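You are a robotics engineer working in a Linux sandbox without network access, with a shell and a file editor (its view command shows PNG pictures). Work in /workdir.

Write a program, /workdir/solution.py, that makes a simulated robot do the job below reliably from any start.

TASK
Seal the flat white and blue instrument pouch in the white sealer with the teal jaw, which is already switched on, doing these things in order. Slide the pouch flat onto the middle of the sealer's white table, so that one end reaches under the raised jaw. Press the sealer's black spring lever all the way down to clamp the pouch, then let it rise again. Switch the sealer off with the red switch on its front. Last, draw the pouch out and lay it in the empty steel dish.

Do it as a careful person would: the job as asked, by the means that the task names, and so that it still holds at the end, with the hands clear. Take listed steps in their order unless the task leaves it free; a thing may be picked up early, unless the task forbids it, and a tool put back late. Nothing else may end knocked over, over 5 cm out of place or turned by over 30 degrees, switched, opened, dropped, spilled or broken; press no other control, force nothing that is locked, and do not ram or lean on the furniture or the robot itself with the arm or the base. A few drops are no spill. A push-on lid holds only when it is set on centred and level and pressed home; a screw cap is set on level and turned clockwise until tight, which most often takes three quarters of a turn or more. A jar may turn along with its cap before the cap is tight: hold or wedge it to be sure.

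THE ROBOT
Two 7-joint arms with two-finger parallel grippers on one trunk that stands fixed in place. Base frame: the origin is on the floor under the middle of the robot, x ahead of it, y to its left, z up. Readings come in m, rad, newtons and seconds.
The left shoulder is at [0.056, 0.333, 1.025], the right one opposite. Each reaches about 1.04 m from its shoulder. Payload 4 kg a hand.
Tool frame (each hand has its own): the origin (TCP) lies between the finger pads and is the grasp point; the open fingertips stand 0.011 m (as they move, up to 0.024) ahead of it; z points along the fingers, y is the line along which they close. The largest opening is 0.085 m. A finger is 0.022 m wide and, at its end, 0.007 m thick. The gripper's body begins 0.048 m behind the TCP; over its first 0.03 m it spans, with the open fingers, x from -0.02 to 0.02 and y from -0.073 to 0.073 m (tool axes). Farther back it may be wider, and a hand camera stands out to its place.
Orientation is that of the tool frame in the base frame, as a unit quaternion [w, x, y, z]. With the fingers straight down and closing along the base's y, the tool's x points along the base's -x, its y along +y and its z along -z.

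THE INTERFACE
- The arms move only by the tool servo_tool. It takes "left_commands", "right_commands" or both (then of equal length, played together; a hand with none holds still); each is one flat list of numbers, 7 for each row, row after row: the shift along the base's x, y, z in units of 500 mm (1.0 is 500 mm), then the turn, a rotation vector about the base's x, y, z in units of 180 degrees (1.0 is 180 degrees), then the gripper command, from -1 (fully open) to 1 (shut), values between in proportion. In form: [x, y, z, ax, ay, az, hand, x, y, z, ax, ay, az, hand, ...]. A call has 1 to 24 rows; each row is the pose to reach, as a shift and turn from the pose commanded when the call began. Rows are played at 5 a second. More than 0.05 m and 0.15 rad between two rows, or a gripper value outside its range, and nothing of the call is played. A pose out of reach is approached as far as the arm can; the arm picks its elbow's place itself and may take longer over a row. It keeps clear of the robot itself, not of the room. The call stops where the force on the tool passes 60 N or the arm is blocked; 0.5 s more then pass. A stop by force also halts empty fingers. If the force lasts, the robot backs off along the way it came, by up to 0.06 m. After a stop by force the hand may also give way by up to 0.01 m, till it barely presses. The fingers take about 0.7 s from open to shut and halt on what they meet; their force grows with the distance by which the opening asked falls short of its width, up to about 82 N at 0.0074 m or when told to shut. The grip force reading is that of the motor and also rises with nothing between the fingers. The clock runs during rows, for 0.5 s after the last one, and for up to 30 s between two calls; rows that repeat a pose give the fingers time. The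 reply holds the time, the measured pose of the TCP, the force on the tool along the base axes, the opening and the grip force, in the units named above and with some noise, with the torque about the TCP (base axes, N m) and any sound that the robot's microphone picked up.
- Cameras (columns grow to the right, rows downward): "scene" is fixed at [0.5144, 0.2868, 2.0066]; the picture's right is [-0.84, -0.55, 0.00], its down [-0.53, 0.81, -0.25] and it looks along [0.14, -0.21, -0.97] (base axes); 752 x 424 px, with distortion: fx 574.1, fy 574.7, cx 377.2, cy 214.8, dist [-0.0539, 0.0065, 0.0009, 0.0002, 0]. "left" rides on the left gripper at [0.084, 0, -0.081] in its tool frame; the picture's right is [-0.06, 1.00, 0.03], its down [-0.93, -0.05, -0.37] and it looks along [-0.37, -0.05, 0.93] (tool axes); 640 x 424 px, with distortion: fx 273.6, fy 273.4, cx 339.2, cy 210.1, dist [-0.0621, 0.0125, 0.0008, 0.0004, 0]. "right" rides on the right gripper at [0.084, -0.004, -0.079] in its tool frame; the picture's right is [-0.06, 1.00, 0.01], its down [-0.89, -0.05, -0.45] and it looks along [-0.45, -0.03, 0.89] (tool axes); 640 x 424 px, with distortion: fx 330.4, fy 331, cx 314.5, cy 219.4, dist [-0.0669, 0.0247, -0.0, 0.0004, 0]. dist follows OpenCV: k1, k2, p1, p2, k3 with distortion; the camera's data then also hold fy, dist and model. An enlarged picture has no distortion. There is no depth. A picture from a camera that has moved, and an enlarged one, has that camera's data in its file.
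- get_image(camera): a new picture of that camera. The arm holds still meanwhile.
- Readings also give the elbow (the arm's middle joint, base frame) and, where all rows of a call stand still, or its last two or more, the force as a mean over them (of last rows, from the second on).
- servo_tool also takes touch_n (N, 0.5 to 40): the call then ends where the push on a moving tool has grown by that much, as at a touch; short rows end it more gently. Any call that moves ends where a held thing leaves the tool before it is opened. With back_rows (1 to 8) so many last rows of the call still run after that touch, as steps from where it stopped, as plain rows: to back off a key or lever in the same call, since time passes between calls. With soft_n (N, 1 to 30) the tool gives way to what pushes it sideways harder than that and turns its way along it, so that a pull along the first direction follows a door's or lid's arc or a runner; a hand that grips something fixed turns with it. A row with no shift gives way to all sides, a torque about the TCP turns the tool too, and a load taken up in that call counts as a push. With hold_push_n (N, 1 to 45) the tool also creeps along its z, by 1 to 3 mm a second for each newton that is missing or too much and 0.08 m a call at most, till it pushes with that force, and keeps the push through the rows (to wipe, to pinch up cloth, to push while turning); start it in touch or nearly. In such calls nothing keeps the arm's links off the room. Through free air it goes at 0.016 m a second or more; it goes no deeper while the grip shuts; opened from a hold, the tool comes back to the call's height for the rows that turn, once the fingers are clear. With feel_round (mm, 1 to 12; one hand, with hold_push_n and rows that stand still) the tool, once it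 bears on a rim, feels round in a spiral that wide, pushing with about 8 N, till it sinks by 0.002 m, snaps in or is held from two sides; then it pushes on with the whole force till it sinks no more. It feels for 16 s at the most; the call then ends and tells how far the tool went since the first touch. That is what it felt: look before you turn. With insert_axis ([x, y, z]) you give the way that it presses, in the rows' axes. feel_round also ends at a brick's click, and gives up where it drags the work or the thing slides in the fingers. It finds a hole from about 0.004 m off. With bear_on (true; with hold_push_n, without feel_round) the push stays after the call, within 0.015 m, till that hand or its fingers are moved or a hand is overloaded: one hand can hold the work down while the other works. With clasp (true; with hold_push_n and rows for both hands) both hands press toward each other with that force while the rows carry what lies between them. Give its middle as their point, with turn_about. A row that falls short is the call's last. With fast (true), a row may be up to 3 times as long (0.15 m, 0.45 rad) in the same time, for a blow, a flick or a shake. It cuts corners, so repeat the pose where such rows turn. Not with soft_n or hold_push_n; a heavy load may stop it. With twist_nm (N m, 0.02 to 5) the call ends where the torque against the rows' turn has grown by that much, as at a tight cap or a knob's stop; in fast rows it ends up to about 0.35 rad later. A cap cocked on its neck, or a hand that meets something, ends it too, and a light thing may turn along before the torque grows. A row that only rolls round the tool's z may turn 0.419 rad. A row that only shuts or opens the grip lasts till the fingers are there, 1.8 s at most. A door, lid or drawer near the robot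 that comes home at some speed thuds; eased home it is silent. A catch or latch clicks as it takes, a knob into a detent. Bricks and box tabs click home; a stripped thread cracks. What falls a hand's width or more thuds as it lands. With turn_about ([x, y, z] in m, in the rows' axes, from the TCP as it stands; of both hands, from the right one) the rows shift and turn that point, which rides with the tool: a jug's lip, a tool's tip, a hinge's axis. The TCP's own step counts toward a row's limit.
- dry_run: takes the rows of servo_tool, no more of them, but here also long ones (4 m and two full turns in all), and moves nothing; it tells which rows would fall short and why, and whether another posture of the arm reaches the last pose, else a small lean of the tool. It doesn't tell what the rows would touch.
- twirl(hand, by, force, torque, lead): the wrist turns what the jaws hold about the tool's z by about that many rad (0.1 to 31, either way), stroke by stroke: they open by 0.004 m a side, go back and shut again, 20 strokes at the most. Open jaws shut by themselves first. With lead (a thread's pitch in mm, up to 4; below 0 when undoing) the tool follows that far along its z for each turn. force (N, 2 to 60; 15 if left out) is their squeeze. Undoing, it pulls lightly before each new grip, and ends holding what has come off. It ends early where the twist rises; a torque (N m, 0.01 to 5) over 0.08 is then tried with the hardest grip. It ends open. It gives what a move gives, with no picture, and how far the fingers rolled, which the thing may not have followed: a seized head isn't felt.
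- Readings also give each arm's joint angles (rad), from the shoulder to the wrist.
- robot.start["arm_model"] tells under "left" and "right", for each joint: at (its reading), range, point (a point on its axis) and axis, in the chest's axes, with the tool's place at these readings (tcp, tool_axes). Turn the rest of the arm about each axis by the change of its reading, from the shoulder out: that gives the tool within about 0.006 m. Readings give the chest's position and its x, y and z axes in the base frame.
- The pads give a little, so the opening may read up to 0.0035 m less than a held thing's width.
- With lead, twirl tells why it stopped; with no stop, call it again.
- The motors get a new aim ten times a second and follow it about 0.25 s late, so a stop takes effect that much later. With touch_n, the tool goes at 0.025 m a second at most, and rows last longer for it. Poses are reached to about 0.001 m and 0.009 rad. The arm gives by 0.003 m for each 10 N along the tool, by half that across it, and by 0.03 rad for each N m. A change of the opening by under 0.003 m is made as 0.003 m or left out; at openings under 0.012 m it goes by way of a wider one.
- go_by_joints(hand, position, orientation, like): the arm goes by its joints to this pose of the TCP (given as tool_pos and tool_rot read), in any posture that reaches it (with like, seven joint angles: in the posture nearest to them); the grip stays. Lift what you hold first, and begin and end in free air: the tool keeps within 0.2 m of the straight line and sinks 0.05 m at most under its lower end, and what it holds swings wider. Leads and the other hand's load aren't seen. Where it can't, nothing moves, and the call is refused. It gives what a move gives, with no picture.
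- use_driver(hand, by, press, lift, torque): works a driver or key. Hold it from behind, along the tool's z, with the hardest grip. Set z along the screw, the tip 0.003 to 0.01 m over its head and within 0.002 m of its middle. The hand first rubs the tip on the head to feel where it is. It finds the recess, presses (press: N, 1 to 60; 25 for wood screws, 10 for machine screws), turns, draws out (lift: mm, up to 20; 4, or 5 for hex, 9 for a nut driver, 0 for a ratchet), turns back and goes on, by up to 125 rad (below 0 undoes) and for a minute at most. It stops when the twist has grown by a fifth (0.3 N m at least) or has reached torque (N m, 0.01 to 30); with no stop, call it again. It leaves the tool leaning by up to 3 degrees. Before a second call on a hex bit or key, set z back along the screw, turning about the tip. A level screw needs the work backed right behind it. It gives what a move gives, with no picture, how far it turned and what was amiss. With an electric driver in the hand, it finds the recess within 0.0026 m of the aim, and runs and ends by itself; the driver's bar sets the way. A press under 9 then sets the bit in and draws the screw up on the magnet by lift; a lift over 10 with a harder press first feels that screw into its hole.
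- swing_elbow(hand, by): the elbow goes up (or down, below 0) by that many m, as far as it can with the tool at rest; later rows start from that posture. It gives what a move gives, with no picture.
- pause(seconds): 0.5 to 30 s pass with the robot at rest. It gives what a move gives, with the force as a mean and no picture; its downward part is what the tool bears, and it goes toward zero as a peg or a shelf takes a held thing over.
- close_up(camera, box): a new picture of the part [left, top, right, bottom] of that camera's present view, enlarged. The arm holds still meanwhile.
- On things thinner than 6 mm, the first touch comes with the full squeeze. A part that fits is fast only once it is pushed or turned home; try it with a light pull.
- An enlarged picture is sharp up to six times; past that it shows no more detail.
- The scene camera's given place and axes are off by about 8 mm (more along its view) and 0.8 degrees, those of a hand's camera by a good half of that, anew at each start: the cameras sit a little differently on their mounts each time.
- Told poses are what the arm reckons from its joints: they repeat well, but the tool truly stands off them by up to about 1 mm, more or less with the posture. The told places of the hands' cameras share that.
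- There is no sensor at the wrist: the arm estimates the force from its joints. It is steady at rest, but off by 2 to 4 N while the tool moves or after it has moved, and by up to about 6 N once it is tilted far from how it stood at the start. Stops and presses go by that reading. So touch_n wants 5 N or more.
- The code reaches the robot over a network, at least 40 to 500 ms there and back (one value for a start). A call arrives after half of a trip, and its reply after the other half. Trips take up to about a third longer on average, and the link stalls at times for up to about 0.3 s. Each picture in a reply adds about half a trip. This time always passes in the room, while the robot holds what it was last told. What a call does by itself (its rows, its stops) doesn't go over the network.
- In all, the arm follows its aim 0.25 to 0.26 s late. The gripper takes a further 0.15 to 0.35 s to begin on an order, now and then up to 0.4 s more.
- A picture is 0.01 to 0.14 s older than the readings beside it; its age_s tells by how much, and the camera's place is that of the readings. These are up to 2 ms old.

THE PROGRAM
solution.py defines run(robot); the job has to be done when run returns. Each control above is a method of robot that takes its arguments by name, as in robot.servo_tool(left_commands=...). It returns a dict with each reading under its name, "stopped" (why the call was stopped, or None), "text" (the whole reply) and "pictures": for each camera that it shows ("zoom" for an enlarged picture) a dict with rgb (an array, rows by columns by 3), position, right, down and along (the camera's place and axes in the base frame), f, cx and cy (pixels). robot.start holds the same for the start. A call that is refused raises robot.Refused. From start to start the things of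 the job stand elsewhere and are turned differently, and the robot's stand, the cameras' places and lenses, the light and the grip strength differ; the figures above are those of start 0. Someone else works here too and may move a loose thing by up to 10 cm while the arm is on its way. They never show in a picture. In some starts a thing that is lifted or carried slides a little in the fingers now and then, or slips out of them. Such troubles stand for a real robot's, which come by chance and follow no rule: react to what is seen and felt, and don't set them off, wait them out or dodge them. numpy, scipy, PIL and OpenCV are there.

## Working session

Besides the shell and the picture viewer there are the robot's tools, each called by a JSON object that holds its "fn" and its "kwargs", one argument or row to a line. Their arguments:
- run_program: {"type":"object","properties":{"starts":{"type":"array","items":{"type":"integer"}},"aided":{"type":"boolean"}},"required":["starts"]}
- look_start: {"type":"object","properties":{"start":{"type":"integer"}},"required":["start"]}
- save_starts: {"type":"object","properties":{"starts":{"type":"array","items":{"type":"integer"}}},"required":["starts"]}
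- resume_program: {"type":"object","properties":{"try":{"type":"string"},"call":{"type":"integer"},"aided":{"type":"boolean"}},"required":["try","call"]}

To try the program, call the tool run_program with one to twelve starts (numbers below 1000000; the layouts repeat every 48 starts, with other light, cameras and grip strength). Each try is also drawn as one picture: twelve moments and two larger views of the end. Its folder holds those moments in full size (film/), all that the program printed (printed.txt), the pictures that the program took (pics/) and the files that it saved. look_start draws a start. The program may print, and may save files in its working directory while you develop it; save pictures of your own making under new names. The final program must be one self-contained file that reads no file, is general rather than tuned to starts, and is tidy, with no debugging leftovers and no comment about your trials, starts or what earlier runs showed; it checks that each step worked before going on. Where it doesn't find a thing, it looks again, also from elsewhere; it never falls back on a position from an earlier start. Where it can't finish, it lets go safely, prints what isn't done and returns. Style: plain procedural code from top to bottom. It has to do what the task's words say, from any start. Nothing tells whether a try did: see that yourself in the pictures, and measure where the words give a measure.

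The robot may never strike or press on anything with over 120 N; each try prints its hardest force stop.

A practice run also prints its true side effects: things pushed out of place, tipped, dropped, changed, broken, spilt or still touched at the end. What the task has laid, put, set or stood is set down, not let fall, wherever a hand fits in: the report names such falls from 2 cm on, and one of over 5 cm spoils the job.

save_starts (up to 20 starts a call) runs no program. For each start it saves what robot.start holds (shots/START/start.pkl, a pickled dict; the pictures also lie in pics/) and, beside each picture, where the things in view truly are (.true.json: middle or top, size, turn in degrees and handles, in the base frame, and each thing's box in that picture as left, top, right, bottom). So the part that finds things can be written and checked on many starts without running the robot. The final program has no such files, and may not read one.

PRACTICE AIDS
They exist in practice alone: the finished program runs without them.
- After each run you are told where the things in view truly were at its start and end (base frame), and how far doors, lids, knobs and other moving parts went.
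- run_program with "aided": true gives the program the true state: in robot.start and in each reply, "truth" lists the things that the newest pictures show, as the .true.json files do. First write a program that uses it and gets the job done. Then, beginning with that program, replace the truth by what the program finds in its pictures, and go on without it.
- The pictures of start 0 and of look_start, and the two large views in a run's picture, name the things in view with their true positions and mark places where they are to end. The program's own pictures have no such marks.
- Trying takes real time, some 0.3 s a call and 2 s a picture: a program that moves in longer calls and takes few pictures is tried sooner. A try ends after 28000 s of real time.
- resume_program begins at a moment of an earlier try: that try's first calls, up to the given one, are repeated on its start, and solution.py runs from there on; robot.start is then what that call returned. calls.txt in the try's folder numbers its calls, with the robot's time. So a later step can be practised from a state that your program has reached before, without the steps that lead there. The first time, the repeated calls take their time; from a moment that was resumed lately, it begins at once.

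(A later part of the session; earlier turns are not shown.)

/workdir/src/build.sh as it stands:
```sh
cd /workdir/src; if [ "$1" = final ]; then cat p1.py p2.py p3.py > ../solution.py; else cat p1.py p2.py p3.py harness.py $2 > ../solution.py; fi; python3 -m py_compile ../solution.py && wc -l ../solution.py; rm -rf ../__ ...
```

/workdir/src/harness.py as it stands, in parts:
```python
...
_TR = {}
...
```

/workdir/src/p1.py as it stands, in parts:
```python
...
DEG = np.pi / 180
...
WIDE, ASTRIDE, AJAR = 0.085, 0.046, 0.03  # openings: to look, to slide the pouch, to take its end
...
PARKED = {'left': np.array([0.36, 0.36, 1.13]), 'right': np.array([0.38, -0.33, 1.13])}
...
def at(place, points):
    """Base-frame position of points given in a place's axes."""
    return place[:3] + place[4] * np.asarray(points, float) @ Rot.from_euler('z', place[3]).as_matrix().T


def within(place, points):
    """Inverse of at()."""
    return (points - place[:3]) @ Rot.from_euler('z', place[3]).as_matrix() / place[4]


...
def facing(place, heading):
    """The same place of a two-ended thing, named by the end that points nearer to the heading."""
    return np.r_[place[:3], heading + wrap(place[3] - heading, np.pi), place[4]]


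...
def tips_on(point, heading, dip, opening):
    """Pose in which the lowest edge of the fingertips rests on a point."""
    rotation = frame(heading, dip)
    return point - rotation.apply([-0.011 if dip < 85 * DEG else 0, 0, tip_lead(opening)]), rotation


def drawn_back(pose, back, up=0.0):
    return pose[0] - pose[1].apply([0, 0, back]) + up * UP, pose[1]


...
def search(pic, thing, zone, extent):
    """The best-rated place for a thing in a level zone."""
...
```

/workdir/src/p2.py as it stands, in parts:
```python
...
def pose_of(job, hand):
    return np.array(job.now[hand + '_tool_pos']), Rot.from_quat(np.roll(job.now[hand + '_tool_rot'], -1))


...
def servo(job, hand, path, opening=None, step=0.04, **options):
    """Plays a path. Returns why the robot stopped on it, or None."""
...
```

{"fn": "run_program", "kwargs": {
  "starts": [0,1,6,31],
  "aided": true
}}

```text
start 0: the program ran to its end; ended at 150 s after 106 calls; force stops 0; side effects: sealer bar was not taken as far as it goes; picture: runs/011_start0/film.png
truly, at the start (base frame, m): instrument pouch middle [0.515, 0.252, 0.864], turned -170.0 degrees; sealer table top [0.842, 0.283, 0.909], turned -88.0 degrees; sealer lever middle [0.903, 0.285, 0.985], turned to -0.0 degrees (shut 0.0, open 28.0); pouch sealer power switch middle [0.736, 0.205, 0.888], turned to 12.0 degrees (shut -12.0, open 12.0); instrument dish middle [0.586, -0.22, 0.867], turned 100.0 degrees; autoclave start button middle [0.57, 0.562, 1.029], slid to -0.0 (shut 0.0, open 0.003); autoclave power switch middle [0.565, 0.612, 1.029], turned to -12.0 degrees (shut -12.0, open 12.0); autoclave vent valve middle [0.561, 0.586, 0.944], turned to 0.0 degrees (shut 0.0, open 90.0)
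truly, at the end (base frame, m): instrument pouch middle [0.578, 0.07, 0.864], turned -105.0 degrees; sealer table top [0.842, 0.283, 0.909], turned -88.0 degrees; sealer lever middle [0.903, 0.285, 0.985], turned to -0.0 degrees (shut 0.0, open 28.0); pouch sealer power switch middle [0.736, 0.205, 0.888], turned to 12.0 degrees (shut -12.0, open 12.0); instrument dish middle [0.586, -0.22, 0.867], turned 100.0 degrees; ultrasonic bath lid middle [0.885, -0.128, 0.995], turned to -0.0 degrees (shut 0.0, open 100.0); glove drawer middle [0.731, -0.161, 0.717], slid to 0.0 (shut 0.0, open 0.45); ultrasonic bath middle [0.888, -0.127, 0.925], turned -85.0 degrees; ultrasonic bath start button middle [0.821, -0.204, 0.893], slid to -0.0 (shut 0.0, open 0.003); cleaning drawer middle [0.687, 0.337, 0.717], slid to 0.0 (shut 0.0, open 0.45); pouch sealer middle [0.867, 0.284, 0.909], turned -88.0 degrees; sponge middle [0.687, -0.355, 0.876]
truly, parts that move: sealer lever turns from 0 (shut) to 28 (open) degrees: -0 at the start, -0 to -0 on the way, -0 at the end; pouch sealer power switch turns from -12 (shut) to 12 (open) degrees: 12 at the start, 12 to 12 on the way, 12 at the end; autoclave start button slides from 0 (shut) to 3 (open) mm: -0 at the start, -0 to -0 on the way, -0 at the end; autoclave power switch turns from -12 (shut) to 12 (open) degrees: -12 at the start, -12 to -12 on the way, -12 at the end; autoclave vent valve turns from 0 (shut) to 90 (open) degrees: 0 at the start, 0 to 0 on the way, 0 at the end; ultrasonic bath lid turns from 0 (shut) to 100 (open) degrees: -0 at the start, -0 to -0 on the way, -0 at the end; ultrasonic bath start button slides from 0 (shut) to 3 (open) mm: -0 at the start, -0 to -0 on the way, -0 at the end; glove drawer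 slides from 0 (shut) to 450 (open) mm: 0 at the start, 0 to 0 on the way, 0 at the end
FAILED insert_pouch the pouch does not slide to its place

start 1: the program ran to its end; ended at 165 s after 129 calls; force stops 0; side effects: sealer bar was not taken as far as it goes; picture: runs/011_start1/film.png
truly, at the start (base frame, m): instrument pouch middle [0.619, 0.289, 0.866], turned 104.0 degrees; sealer table top [0.84, 0.122, 0.911], turned -92.0 degrees; sealer lever middle [0.901, 0.12, 0.987], turned to -0.0 degrees (shut 0.0, open 28.0); pouch sealer power switch middle [0.728, 0.051, 0.89], turned to 12.0 degrees (shut -12.0, open 12.0); instrument dish middle [0.534, -0.153, 0.869], turned -72.0 degrees; autoclave start button middle [0.636, 0.481, 1.031], slid to -0.0 (shut 0.0, open 0.003); autoclave power switch middle [0.637, 0.531, 1.031], turned to -12.0 degrees (shut -12.0, open 12.0); autoclave vent valve middle [0.63, 0.506, 0.946], turned to 0.0 degrees (shut 0.0, open 90.0)
truly, at the end (base frame, m): instrument pouch middle [0.595, 0.061, 0.866], turned 87.0 degrees; sealer table top [0.84, 0.122, 0.911], turned -92.0 degrees; sealer lever middle [0.901, 0.12, 0.987], turned to -0.0 degrees (shut 0.0, open 28.0); pouch sealer power switch middle [0.728, 0.051, 0.89], turned to 12.0 degrees (shut -12.0, open 12.0); instrument dish middle [0.534, -0.153, 0.869], turned -72.0 degrees; cleaning drawer middle [0.726, 0.243, 0.719], slid to 0.0 (shut 0.0, open 0.45); pouch sealer middle [0.865, 0.121, 0.911], turned -92.0 degrees; glove drawer middle [0.712, -0.257, 0.719], slid to 0.0 (shut 0.0, open 0.45)
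truly, parts that move: sealer lever turns from 0 (shut) to 28 (open) degrees: -0 at the start, -0 to -0 on the way, -0 at the end; pouch sealer power switch turns from -12 (shut) to 12 (open) degrees: 12 at the start, 12 to 12 on the way, 12 at the end; autoclave start button slides from 0 (shut) to 3 (open) mm: -0 at the start, -0 to -0 on the way, -0 at the end; autoclave power switch turns from -12 (shut) to 12 (open) degrees: -12 at the start, -12 to -12 on the way, -12 at the end; autoclave vent valve turns from 0 (shut) to 90 (open) degrees: 0 at the start, 0 to 0 on the way, 0 at the end; ultrasonic bath lid turns from 0 (shut) to 100 (open) degrees: -0 at the start, -0 to -0 on the way, -0 at the end; ultrasonic bath start button slides from 0 (shut) to 3 (open) mm: -0 at the start, -0 to -0 on the way, -0 at the end; cleaning drawer slides from 0 (shut) to 450 (open) mm: 0 at the start, 0 to 0 on the way, 0 at the end
FAILED insert_pouch the pouch does not slide to its place

start 6: the program ran to its end; ended at 145 s after 106 calls; force stops 0; side effects: sealer bar was not taken as far as it goes; picture: runs/011_start6/film.png
truly, at the start (base frame, m): instrument pouch middle [0.579, 0.127, 0.861], turned -31.0 degrees; sealer table top [0.856, 0.273, 0.906], turned -84.0 degrees; sealer lever middle [0.917, 0.279, 0.981], turned to -0.0 degrees (shut 0.0, open 28.0); pouch sealer power switch middle [0.756, 0.188, 0.884], turned to 12.0 degrees (shut -12.0, open 12.0); instrument dish middle [0.606, -0.137, 0.864], turned 118.0 degrees
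truly, at the end (base frame, m): instrument pouch middle [0.611, 0.092, 0.861], turned -66.0 degrees; sealer table top [0.856, 0.273, 0.906], turned -84.0 degrees; sealer lever middle [0.917, 0.279, 0.981], turned to -0.0 degrees (shut 0.0, open 28.0); pouch sealer power switch middle [0.756, 0.188, 0.884], turned to 12.0 degrees (shut -12.0, open 12.0); instrument dish middle [0.606, -0.137, 0.864], turned 118.0 degrees; pouch sealer middle [0.881, 0.276, 0.906], turned -84.0 degrees; glove drawer middle [0.752, -0.129, 0.714], slid to 0.0 (shut 0.0, open 0.45); ultrasonic bath lid middle [0.905, -0.094, 0.991], turned to -0.0 degrees (shut 0.0, open 100.0); ultrasonic bath start button middle [0.843, -0.17, 0.89], slid to -0.0 (shut 0.0, open 0.003); ultrasonic bath middle [0.909, -0.093, 0.921], turned -84.0 degrees; cleaning drawer middle [0.703, 0.369, 0.714], slid to 0.0 (shut 0.0, open 0.45); sponge middle [0.782, -0.316, 0.872]
truly, parts that move: sealer lever turns from 0 (shut) to 28 (open) degrees: -0 at the start, -0 to -0 on the way, -0 at the end; pouch sealer power switch turns from -12 (shut) to 12 (open) degrees: 12 at the start, 12 to 12 on the way, 12 at the end; autoclave start button slides from 0 (shut) to 3 (open) mm: -0 at the start, -0 to -0 on the way, -0 at the end; autoclave power switch turns from -12 (shut) to 12 (open) degrees: -12 at the start, -12 to -12 on the way, -12 at the end; autoclave vent valve turns from 0 (shut) to 90 (open) degrees: 0 at the start, 0 to 0 on the way, 0 at the end; ultrasonic bath lid turns from 0 (shut) to 100 (open) degrees: -0 at the start, -0 to -0 on the way, -0 at the end; ultrasonic bath start button slides from 0 (shut) to 3 (open) mm: -0 at the start, -0 to -0 on the way, -0 at the end; glove drawer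 slides from 0 (shut) to 450 (open) mm: 0 at the start, 0 to 0 on the way, 0 at the end
FAILED insert_pouch the pouch does not slide to its place

start 31: the program ran to its end; ended at 205 s after 109 calls; force stops 0; side effects: none; picture: runs/011_start31/film.png
truly, at the start (base frame, m): instrument pouch middle [0.577, -0.056, 0.859], turned -38.0 degrees; sealer table top [0.815, 0.227, 0.904], turned -101.0 degrees; sealer lever middle [0.875, 0.215, 0.979], turned to -0.0 degrees (shut 0.0, open 28.0); pouch sealer power switch middle [0.694, 0.173, 0.882], turned to 12.0 degrees (shut -12.0, open 12.0); instrument dish middle [0.538, -0.378, 0.862], turned 87.0 degrees; autoclave start button middle [0.597, 0.468, 1.024], slid to -0.0 (shut 0.0, open 0.003)
truly, at the end (base frame, m): instrument pouch middle [0.813, 0.227, 0.909], turned -100.0 degrees; sealer table top [0.815, 0.227, 0.904], turned -101.0 degrees; sealer lever middle [0.875, 0.215, 0.979], turned to -0.0 degrees (shut 0.0, open 28.0); pouch sealer power switch middle [0.694, 0.173, 0.882], turned to 12.0 degrees (shut -12.0, open 12.0); instrument dish middle [0.538, -0.378, 0.862], turned 87.0 degrees; pouch sealer middle [0.839, 0.222, 0.904], turned -101.0 degrees; cleaning drawer middle [0.691, 0.232, 0.712], slid to 0.0 (shut 0.0, open 0.45); autoclave middle [0.792, 0.631, 1.027], turned -91.0 degrees; sponge middle [0.663, -0.434, 0.87]; autoclave door middle [0.613, 0.693, 0.995], turned to 0.0 degrees (shut 0.0, open 105.0); autoclave cord middle [1.052, 0.403, 0.884]
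truly, parts that move: sealer lever turns from 0 (shut) to 28 (open) degrees: -0 at the start, -0 to 27.4 on the way, -0 at the end; pouch sealer power switch turns from -12 (shut) to 12 (open) degrees: 12 at the start, 12 to 12 on the way, 12 at the end; autoclave start button slides from 0 (shut) to 3 (open) mm: -0 at the start, -0 to -0 on the way, -0 at the end; autoclave power switch turns from -12 (shut) to 12 (open) degrees: -12 at the start, -12 to -12 on the way, -12 at the end; autoclave vent valve turns from 0 (shut) to 90 (open) degrees: 0 at the start, 0 to 0 on the way, 0 at the end; autoclave door turns from 0 (shut) to 105 (open) degrees: 0 at the start, 0 to 0 on the way, 0 at the end; ultrasonic bath lid turns from 0 (shut) to 100 (open) degrees: -0 at the start, -0 to -0 on the way, -0 at the end; ultrasonic bath start button slides from 0 (shut) to 3 (open) mm: -0 at the start, -0 to -0 on the way, -0 at the end
lever [19.1 23.8 28.1 28.3]
FAILED press_lever the left hand did not get there (out of reach)
```

```bash
cd /workdir && cat > dev/lg.sh <<'E'
# usage: lg.sh run from to
awk -v a=$2 -v b=$3 '/^[0-9]/{n=$1} n>=a && n<=b' /workdir/runs/$1/log.txt | sed -E 's/ q \[[^]]*\]//; s/^([0-9]+) [a-z_\/]*\/([a-z_]+) /\1 \2 /; s/tilt 0.0 0.0 //; s/, / /g; s/stopped in row ([0-9]+) of ([0-9]+)/stop \1:\2/; s/ ser / /' | tr -s ' ' | cut -c1-${4:-150}
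E
sh dev/lg.sh 011_start0 20 52; echo; sh dev/lg.sh 011_start31 98 110 220
```

```text
20 touch l 35.6 [0.7841 0.281 0.9513] F [1.5 0.1 -0.3] o 0.0464 0.0 
21 touch l 38.6 [0.7843 0.2815 0.9331] F [1.0 1.3 1.1] o 0.0464 0.1 stopped in row 11 (left hand): the force on the tool changed by as much as was ask
22 survey l 40.4 [0.6694 0.2786 0.9894] F [0.8 -0.4 1.3] o 0.0464 0.0 
 MEASURE sealer [0.8391 0.2828 0.9093] hd 1.5 sc 0.995 share 1.00 err [-2.9 -0.2 0.3] -0.5
 EDGE [0.489 0.051 0.86 0.083 1. ] x@0.1 0.485 contrast 0.45
23 park l 41.5 [0.6532 0.2774 1.0401] F [0.9 0.4 -0.6] o 0.0464 0.1 
24 park l 44.2 [0.3595 0.3602 1.1308] F [1.2 0.6 0.8] o 0.0464 0.1 
25 look get_image scene P [0.515 0.252 0.864] -80.0 0 [0.859 0.868] D [0.586 -0.22 0.867] 100.0
26 look_closely close_up scene P [0.515 0.252 0.864] -80.0 0 [0.859 0.868] D [0.586 -0.22 0.867] 100.0
 MEASURE dish [ 0.5856 -0.2061 0.8596] hd 100.1 sc 0.996 share 1.00 err [-0.4 13.9 0.6] 0.1
27 look get_image scene P [0.515 0.252 0.864] -80.0 0 [0.859 0.868] D [0.586 -0.22 0.867] 100.0
28 look_closely close_up scene P [0.515 0.252 0.864] -80.0 0 [0.859 0.868] D [0.586 -0.22 0.867] 100.0
 MEASURE pouch [0.5181 0.2654 0.8596] hd 279.7 sc 1.008 share 1.00 err [ 3.1 13.4 0.6] -0.3
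30 slide l 50.4 [0.5188 0.2656 0.9518] F [-0.9 0.2 0.0] o 0.0852 0.1 
31 look get_image left P [0.515 0.252 0.864] -80.0 0 [0.859 0.868] D [0.586 -0.22 0.867] 100.0
 MEASURE pouch [0.5157 0.2521 0.8596] hd -80.0 sc 1.000 share 1.00 err [0.7 0.1 0.6] 0.0
32 touch l 54.0 [0.5157 0.252 0.8945] F [-0.9 1.0 0.4] o 0.0464 0.0 
33 touch l 56.3 [0.5158 0.2527 0.8821] F [0.6 0.5 1.7] o 0.0464 0.1 stopped in row 8 (left hand): the force on the tool changed by as much as was aske
34 drag l 59.0 [0.5982 0.235 0.8819] F [-2.8 2.1 6.5] o 0.0467 2.4 
 TRUE [0.593 0.235 0.863] -79.0 2 [0.858 0.869] intool [-1. 5. 19.]
35 drag l 60.0 [0.5995 0.2349 0.9046] F [0.0 1.3 0.3] o 0.0464 0.0 
 TRUE [0.594 0.235 0.864] -79.0 0 [0.859 0.869] intool [-1. 6. 41.]
37 slide l 61.8 [0.6 0.2349 0.9521] F [1.3 0.2 0.3] o 0.0852 0.1 
 TRUE [0.594 0.235 0.864] -79.0 0 [0.859 0.868] intool [-1. 6. 88.]
38 look get_image left P [0.594 0.235 0.864] -79.0 0 [0.859 0.868] D [0.586 -0.22 0.867] 100.0
 MEASURE pouch [0.594 0.2346 0.8596] hd -79.6 sc 0.996 share 1.00 err [-0. -0.4 0.6] -0.6
39 touch l 65.4 [0.5939 0.2343 0.8943] F [0.5 -0.3 1.2] o 0.0464 0.0 
40 touch l 67.6 [0.5935 0.2346 0.8821] F [-0.2 0.2 1.6] o 0.0464 0.0 stopped in row 8 (left hand): the force on the tool changed by as much as was ask
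41 drag l 70.5 [0.5949 0.1545 0.8821] F [-0.7 3.8 5.0] o 0.0464 0.8 
 TRUE [0.584 0.172 0.864] -57.0 1 [0.859 0.869] intool [-19. -7. 18.]
42 drag l 71.4 [0.5937 0.1521 0.9034] F [0.4 0.0 0.8] o 0.0464 0.0 
 TRUE [0.583 0.171 0.864] -57.0 0 [0.859 0.869] intool [-20. -9. 39.]
44 slide l 72.7 [0.5937 0.1518 0.9527] F [-0.2 -0.4 0.7] o 0.0852 0.0 
 TRUE [0.583 0.171 0.864] -57.0 0 [0.859 0.868] intool [-20. -9. 89.]
45 look get_image left P [0.583 0.171 0.864] -57.0 0 [0.859 0.868] D [0.586 -0.22 0.867] 100.0
 MEASURE pouch [0.5833 0.1709 0.8596] hd 303.2 sc 0.998 share 1.00 err [ 0.3 -0.1 0.6] 0.2
47 slide l 74.8 [0.5838 0.171 0.9529] F [-1.4 -0.1 0.4] o 0.0852 0.0 
48 look get_image left P [0.583 0.171 0.864] -57.0 0 [0.859 0.868] D [0.586 -0.22 0.867] 100.0
 MEASURE pouch [0.5834 0.171 0.8596] hd -56.7 sc 0.997 share 1.00 err [ 0.4 -0. 0.6] 0.3
49 touch l 78.4 [0.5835 0.1705 0.894] F [-1.4 -0.3 -0.8] o 0.0464 0.0 
50 touch l 80.7 [0.5837 0.1709 0.8823] F [-0.1 -0.6 1.1] o 0.0464 0.1 stopped in row 8 (left hand): the force on the tool changed by as much as was as
51 drag l 83.2 [0.5861 0.1215 0.8821] F [-0.5 3.8 5.0] o 0.0464 1.1 
 TRUE [0.577 0.132 0.864] -45.0 1 [0.859 0.869] intool [-13. -5. 18.]
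52 drag l 84.1 [0.5844 0.1191 0.9043] F [-0.4 -0.3 -1.0] o 0.0464 0.0 
 TRUE [0.577 0.131 0.864] -45.0 0 [0.859 0.869] intool [-12. -7. 40.]

99 slide l 186.5 [0.74 0.2415 0.9824] F [0.0 3.4 -1.8] o 0.0852 0.0 
100 look get_image left P [0.813 0.227 0.909] -10.0 0 [0.904 0.913] D [0.538 -0.378 0.862] 87.0
 MEASURE pouch [0.8128 0.2268 0.9038] hd -10.5 sc 1.001 share 0.99 err [-0.2 -0.2 -0.2] -0.5
102 press_lever l 190.6 [0.871 0.216 1.0579] F [-1.3 2.8 -3.2] o 0.0 26.4 
 LEVER -0.0
103 press_lever l 194.1 [0.832 0.224 1.0051] F [-0.6 2.1 12.6] o 0.0 22.9 
 LEVER 19.0
104 press_lever l 195.9 [0.832 0.2237 0.9929] F [-1.6 3.8 13.8] o 0.0 22.8 
 LEVER 23.5
105 press_lever l 197.7 [0.8323 0.2233 0.9822] F [-2.8 2.2 18.1] o 0.0 22.5 thud 
 LEVER 27.4
106 press_lever l 199.4 [0.8334 0.2229 0.9815] F [-5.5 2.0 25.5] o 0.0 22.5 
 LEVER 27.4
107 press_lever l 201.8 [0.8685 0.2165 1.0356] F [-2.2 2.5 4.3] o 0.0 26.7 
 LEVER 0.3
108 press_lever l 204.8 [0.6477 0.2599 0.9743] F [0.1 1.9 -0.2] o 0.0 26.5 
 LEVER -0.0
109 look get_image scene P [0.813 0.227 0.909] -10.0 0 [0.904 0.913] D [0.538 -0.378 0.862] 87.0
cpu 7.4450439610000005
```

```bash
cd /workdir && cat > dev/strokes.py <<'E'
import sys,re,numpy as np
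for r in sys.argv[1:]:
    L=open(f'/workdir/runs/{r}/log.txt').read().split('\n'); print('==',r)
    for i,l in enumerate(L):
        if 'slide/look' in l: print(l.split()[0],'look',re.search(r'P (\[.*?\] \S+ \d+)',l).group(1))
        if 'slide/drag ser' in l and ('touch' in L[i-1] or 'touch' in L[i-2]) and 'drag ser' not in L[i-1]:
            print('      ->',re.search(r'\[.*?\] F \[.*?\] o \S+ \S+',l).group(0), L[i+1].split('] ',1)[1] if 'TRUE' in L[i+1] else '')
E
python3 dev/strokes.py 011_start0 011_start1 011_start6 | sed 's/, / /g' | cut -c1-140 | awk '/==/{n=0} n++<20'
```

```text
== 011_start0
31 look [0.515 0.252 0.864] -80.0 0
      -> [0.5982 0.235 0.8819] F [-2.8 2.1 6.5] o 0.0467 2.4 -79.0 2 [0.858 0.869] intool [-1.  5. 19.]
38 look [0.594 0.235 0.864] -79.0 0
      -> [0.5949 0.1545 0.8821] F [-0.7 3.8 5.0] o 0.0464 0.8 -57.0 1 [0.859 0.869] intool [-19.  -7.  18.]
45 look [0.583 0.171 0.864] -57.0 0
48 look [0.583 0.171 0.864] -57.0 0
      -> [0.5861 0.1215 0.8821] F [-0.5 3.8 5.0] o 0.0464 1.1 -45.0 1 [0.859 0.869] intool [-13.  -5.  18.]
55 look [0.577 0.131 0.864] -45.0 0
58 look [0.577 0.131 0.864] -45.0 0
      -> [0.5881 0.0689 0.8822] F [0.3 2.4 4.7] o 0.0467 1.4 -18.0 1 [0.859 0.869] intool [-12.  -6.  18.]
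65 look [0.576 0.073 0.864] -17.0 0
68 look [0.576 0.073 0.864] -17.0 0
      -> [0.5874 0.0684 0.8823] F [-0.4 0.8 3.8] o 0.0464 1.5 -16.0 0 [0.859 0.869] intool [-10.  -4.  18.]
75 look [0.577 0.071 0.864] -16.0 0
78 look [0.577 0.071 0.864] -16.0 0
      -> [0.5876 0.0679 0.8821] F [-2.5 1.8 4.1] o 0.0467 1.4 -15.0 0 [0.859 0.869] intool [-9. -3. 18.]
85 look [0.578 0.07 0.864] -15.0 0
88 look [0.578 0.07 0.864] -15.0 0
      -> [0.5876 0.0681 0.8822] F [-0.8 1.1 4.3] o 0.0464 0.8 -15.0 0 [0.859 0.869] intool [-9. -3. 18.]
== 011_start1
37 look [0.619 0.289 0.866] 194.0 0
      -> [0.607 0.1752 0.8832] F [0.3 2.6 6.3] o 0.0473 1.8 189.0 2 [0.86 0.871] intool [ 2. -4. 18.]
44 look [0.607 0.18 0.866] 189.0 0
      -> [0.5978 0.0592 0.8829] F [-0.3 4.7 6.6] o 0.0481 3.5 176.0 2 [0.86 0.871] intool [-1. -6. 18.]
51 look [0.597 0.061 0.866] 177.0 0
54 look [0.597 0.061 0.866] 177.0 0
      -> [0.5337 0.0587 0.8834] F [3.2 -2.4 4.5] o 0.0467 0.6 177.0 0 [0.861 0.871] intool [63. -5. 18.]
61 look [0.597 0.061 0.866] 177.0 0
64 look [0.597 0.061 0.866] 177.0 0
      -> [0.5331 0.0581 0.8835] F [3.3 -1.5 5.3] o 0.0464 0.4 177.0 0 [0.861 0.871] intool [63. -5. 17.]
71 look [0.596 0.061 0.866] 177.0 0
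74 look [0.596 0.061 0.866] 177.0 0
      -> [0.5338 0.0581 0.8833] F [2.1 -0.4 3.9] o 0.0467 1.1 177.0 0 [0.861 0.871] intool [62. -5. 18.]
81 look [0.596 0.061 0.866] 177.0 0
84 look [0.596 0.061 0.866] 177.0 0
      -> [0.5331 0.0589 0.8834] F [2.8 -1.3 4.8] o 0.0464 0.2 177.0 0 [0.861 0.871] intool [63. -5. 18.]
91 look [0.596 0.061 0.866] 177.0 0
94 look [0.596 0.061 0.866] 177.0 0
      -> [0.5325 0.0585 0.8834] F [2.7 -0.6 4.4] o 0.0467 0.7 177.0 0 [0.861 0.871] intool [63. -5. 18.]
== 011_start6
31 look [0.579 0.127 0.861] 59.0 0
      -> [0.6061 0.103 0.8784] F [-1.8 1.1 5.0] o 0.0464 2.4 52.0 1 [0.856 0.866] intool [-1.  5. 17.]
38 look [0.604 0.106 0.861] 52.0 0
      -> [0.606 0.0892 0.879] F [1.4 1.6 5.3] o 0.0472 2.9 31.0 0 [0.856 0.865] intool [-6.  1. 18.]
45 look [0.611 0.092 0.861] 30.0 0
48 look [0.611 0.092 0.861] 30.0 0
      -> [0.6064 0.0891 0.8786] F [2.1 -1.5 4.4] o 0.0468 1.6 27.0 0 [0.856 0.865] intool [-6.  1. 18.]
55 look [0.611 0.092 0.861] 26.0 0
58 look [0.611 0.092 0.861] 26.0 0
      -> [0.6059 0.0897 0.8787] F [1.9 -0.2 2.7] o 0.0468 1.7 
65 look [0.61 0.092 0.861] 26.0 0
68 look [0.61 0.092 0.861] 26.0 0
      -> [0.606 0.0893 0.8786] F [0.1 0.3 5.1] o 0.0464 1.5 25.0 1 [0.855 0.866] intool [-5.  1. 18.]
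75 look [0.611 0.091 0.861] 25.0 0
78 look [0.611 0.091 0.861] 25.0 0
      -> [0.6055 0.0892 0.8785] F [0.5 -1.7 4.0] o 0.0464 1.0 25.0 1 [0.856 0.865] intool [-6.  1. 17.]
85 look [0.611 0.091 0.861] 25.0 0
88 look [0.611 0.091 0.861] 25.0 0
      -> [0.6048 0.0889 0.8786] F [1.6 -0.2 5.6] o 0.0464 1.2 25.0 1 [0.856 0.865] intool [-6.  1. 19.]
```

```bash
cd /workdir/src && cat > x1.py <<'E'

def mkjob(robot):
    return SimpleNamespace(robot=robot, now=robot.pause(seconds=0.5), opening=dict.fromkeys(PARKED, WIDE), push=5,
                          mounts=dict.fromkeys(['left', 'right', 'scene'], np.zeros(6)), pouch=None, holder=None)
def tp(z):
    t = _TR['instrument pouch']; return facing(np.array(t['centre'][:2] + [z, (t['yaw'] + 90) * DEG, 1]), 0)
def _run(robot):
    job = mkjob(robot); h = 'left'; z = _TR['instrument pouch']['foot_top_z'][0]
    for name, w, s, d, mode in [('V34', .034, 0, .04, 5), ('V26', .026, 0, -.04, 5), ('V34hi', .034, 0, .04, 10), ('top', 0, 0, -.04, 5), ('taper', .02, .072, -.05, -0.002), ('taper', .02, -.072, .05, -0.002),
                                ('taper30', .03, .062, -.05, -0.002), ('taper30p', .03, -.062, .05, 4), ('edge', .046, .101, -.05, 3), ('edge', .046, -.101, .05, -0.0002)]:
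        P = tp(z)
        a = tips_on(at(P, [s, 0, 0]), P[3], 90 * DEG, w); b = tips_on(at(P, [s + d, 0, 0]), P[3], 90 * DEG, w)
        servo(job, h, [drawn_back(a, 0.02)] * 3, w)
        if mode > 0:
            servo(job, h, [drawn_back(a, 0, -0.01)], step=0.0025, touch_n=6); here = pose_of(job, h)
            servo(job, h, [here, here, drawn_back(b, 0, here[0][2] - a[0][2])], step=0.008, hold_push_n=mode, insert_axis=[0, 0, -1])
        else:
            servo(job, h, [drawn_back(a, -mode)] * 2, step=0.008)
            servo(job, h, [drawn_back(a, -mode), drawn_back(b, -mode)], step=0.008)
        F = job.now['left_ft_force']; hz = pose_of(job, h)[0][2] - a[0][2]; tl = _TR['instrument pouch']['tilt']
        servo(job, h, [drawn_back(b, 0.025)])
        Q = tp(z)
        print(name, d, 'tip z %.1f' % (hz * 1000), F, 'tilt', tl, 'moved', (within(P, Q[:3])[:2] * 1000).round(), round((Q[3] - P[3]) / DEG))
E
sh build.sh dev x1.py
```

```text
904 ../solution.py
```

{"fn": "resume_program", "kwargs": {
  "try": "011_start1",
  "call": 54,
  "aided": true
}}

```text
start 1: the program ran to its end; ended at 145 s after 41 calls; force stops 0; side effects: sealer bar was not taken as far as it goes; picture: runs/012_start1/film.png
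truly, at the start (base frame, m): instrument pouch middle [0.619, 0.289, 0.866], turned 104.0 degrees; sealer table top [0.84, 0.122, 0.911], turned -92.0 degrees; sealer lever middle [0.901, 0.12, 0.987], turned to -0.0 degrees (shut 0.0, open 28.0); pouch sealer power switch middle [0.728, 0.051, 0.89], turned to 12.0 degrees (shut -12.0, open 12.0); instrument dish middle [0.534, -0.153, 0.869], turned -72.0 degrees; autoclave start button middle [0.636, 0.481, 1.031], slid to -0.0 (shut 0.0, open 0.003); autoclave power switch middle [0.637, 0.531, 1.031], turned to -12.0 degrees (shut -12.0, open 12.0); autoclave vent valve middle [0.63, 0.506, 0.946], turned to 0.0 degrees (shut 0.0, open 90.0)
truly, at the end (base frame, m): instrument pouch middle [0.655, 0.052, 0.866], turned 87.0 degrees; sealer table top [0.84, 0.122, 0.911], turned -92.0 degrees; sealer lever middle [0.901, 0.12, 0.987], turned to -0.0 degrees (shut 0.0, open 28.0); pouch sealer power switch middle [0.728, 0.051, 0.89], turned to 11.9 degrees (shut -12.0, open 12.0); instrument dish middle [0.534, -0.153, 0.869], turned -72.0 degrees; pouch sealer middle [0.865, 0.121, 0.911], turned -92.0 degrees; glove drawer middle [0.712, -0.257, 0.719], slid to 0.0 (shut 0.0, open 0.45); ultrasonic bath middle [0.872, -0.241, 0.927], turned -92.0 degrees; ultrasonic bath lid middle [0.869, -0.241, 0.997], turned to -0.0 degrees (shut 0.0, open 100.0); autoclave start button middle [0.636, 0.481, 1.031], slid to -0.0 (shut 0.0, open 0.003)
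truly, parts that move: sealer lever turns from 0 (shut) to 28 (open) degrees: -0 at the start, -0 to -0 on the way, -0 at the end; pouch sealer power switch turns from -12 (shut) to 12 (open) degrees: 12 at the start, 11.7 to 12 on the way, 11.9 at the end; autoclave start button slides from 0 (shut) to 3 (open) mm: -0 at the start, -0 to -0 on the way, -0 at the end; autoclave power switch turns from -12 (shut) to 12 (open) degrees: -12 at the start, -12 to -12 on the way, -12 at the end; autoclave vent valve turns from 0 (shut) to 90 (open) degrees: 0 at the start, 0 to 0 on the way, 0 at the end; ultrasonic bath lid turns from 0 (shut) to 100 (open) degrees: -0 at the start, -0 to -0 on the way, -0 at the end; ultrasonic bath start button slides from 0 (shut) to 3 (open) mm: -0 at the start, -0 to -0 on the way, -0 at the end; cleaning drawer slides from 0 (shut) to 450 (open) mm: 0 at the start, 0 to 0 on the way, 0 at the end
V34 0.04 tip z 1.2 [-3.5, -1.4, 5.3] tilt 0 moved [33. -2.] 0
V26 -0.04 tip z 5.3 [4.1, -2.0, 5.5] tilt 0 moved [-21.  -1.] 0
V34hi 0.04 tip z 0.4 [-5.8, -0.1, 9.5] tilt 1 moved [31. -2.] 0
top -0.04 tip z 6.6 [1.5, -2.5, 4.4] tilt 0 moved [0. 0.] 0
taper -0.05 tip z 3.9 [2.0, -2.0, 3.7] tilt 1 moved [-36.   1.] 1
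taper 0.05 tip z 4.1 [-3.1, -0.9, 4.1] tilt 1 moved [35. -1.] 0
taper30 -0.05 tip z 3.9 [0.2, -1.2, 2.3] tilt 0 moved [-23.   0.] 0
taper30p 0.05 tip z 1.3 [-4.7, -0.3, 3.0] tilt 1 moved [39. -2.] -1
edge -0.05 tip z 10.9 [-0.9, -1.2, 0.2] tilt 0 moved [0. 0.] 0
edge 0.05 tip z 0.7 [-0.1, -0.4, 2.2] tilt 0 moved [0. 0.] 0
```

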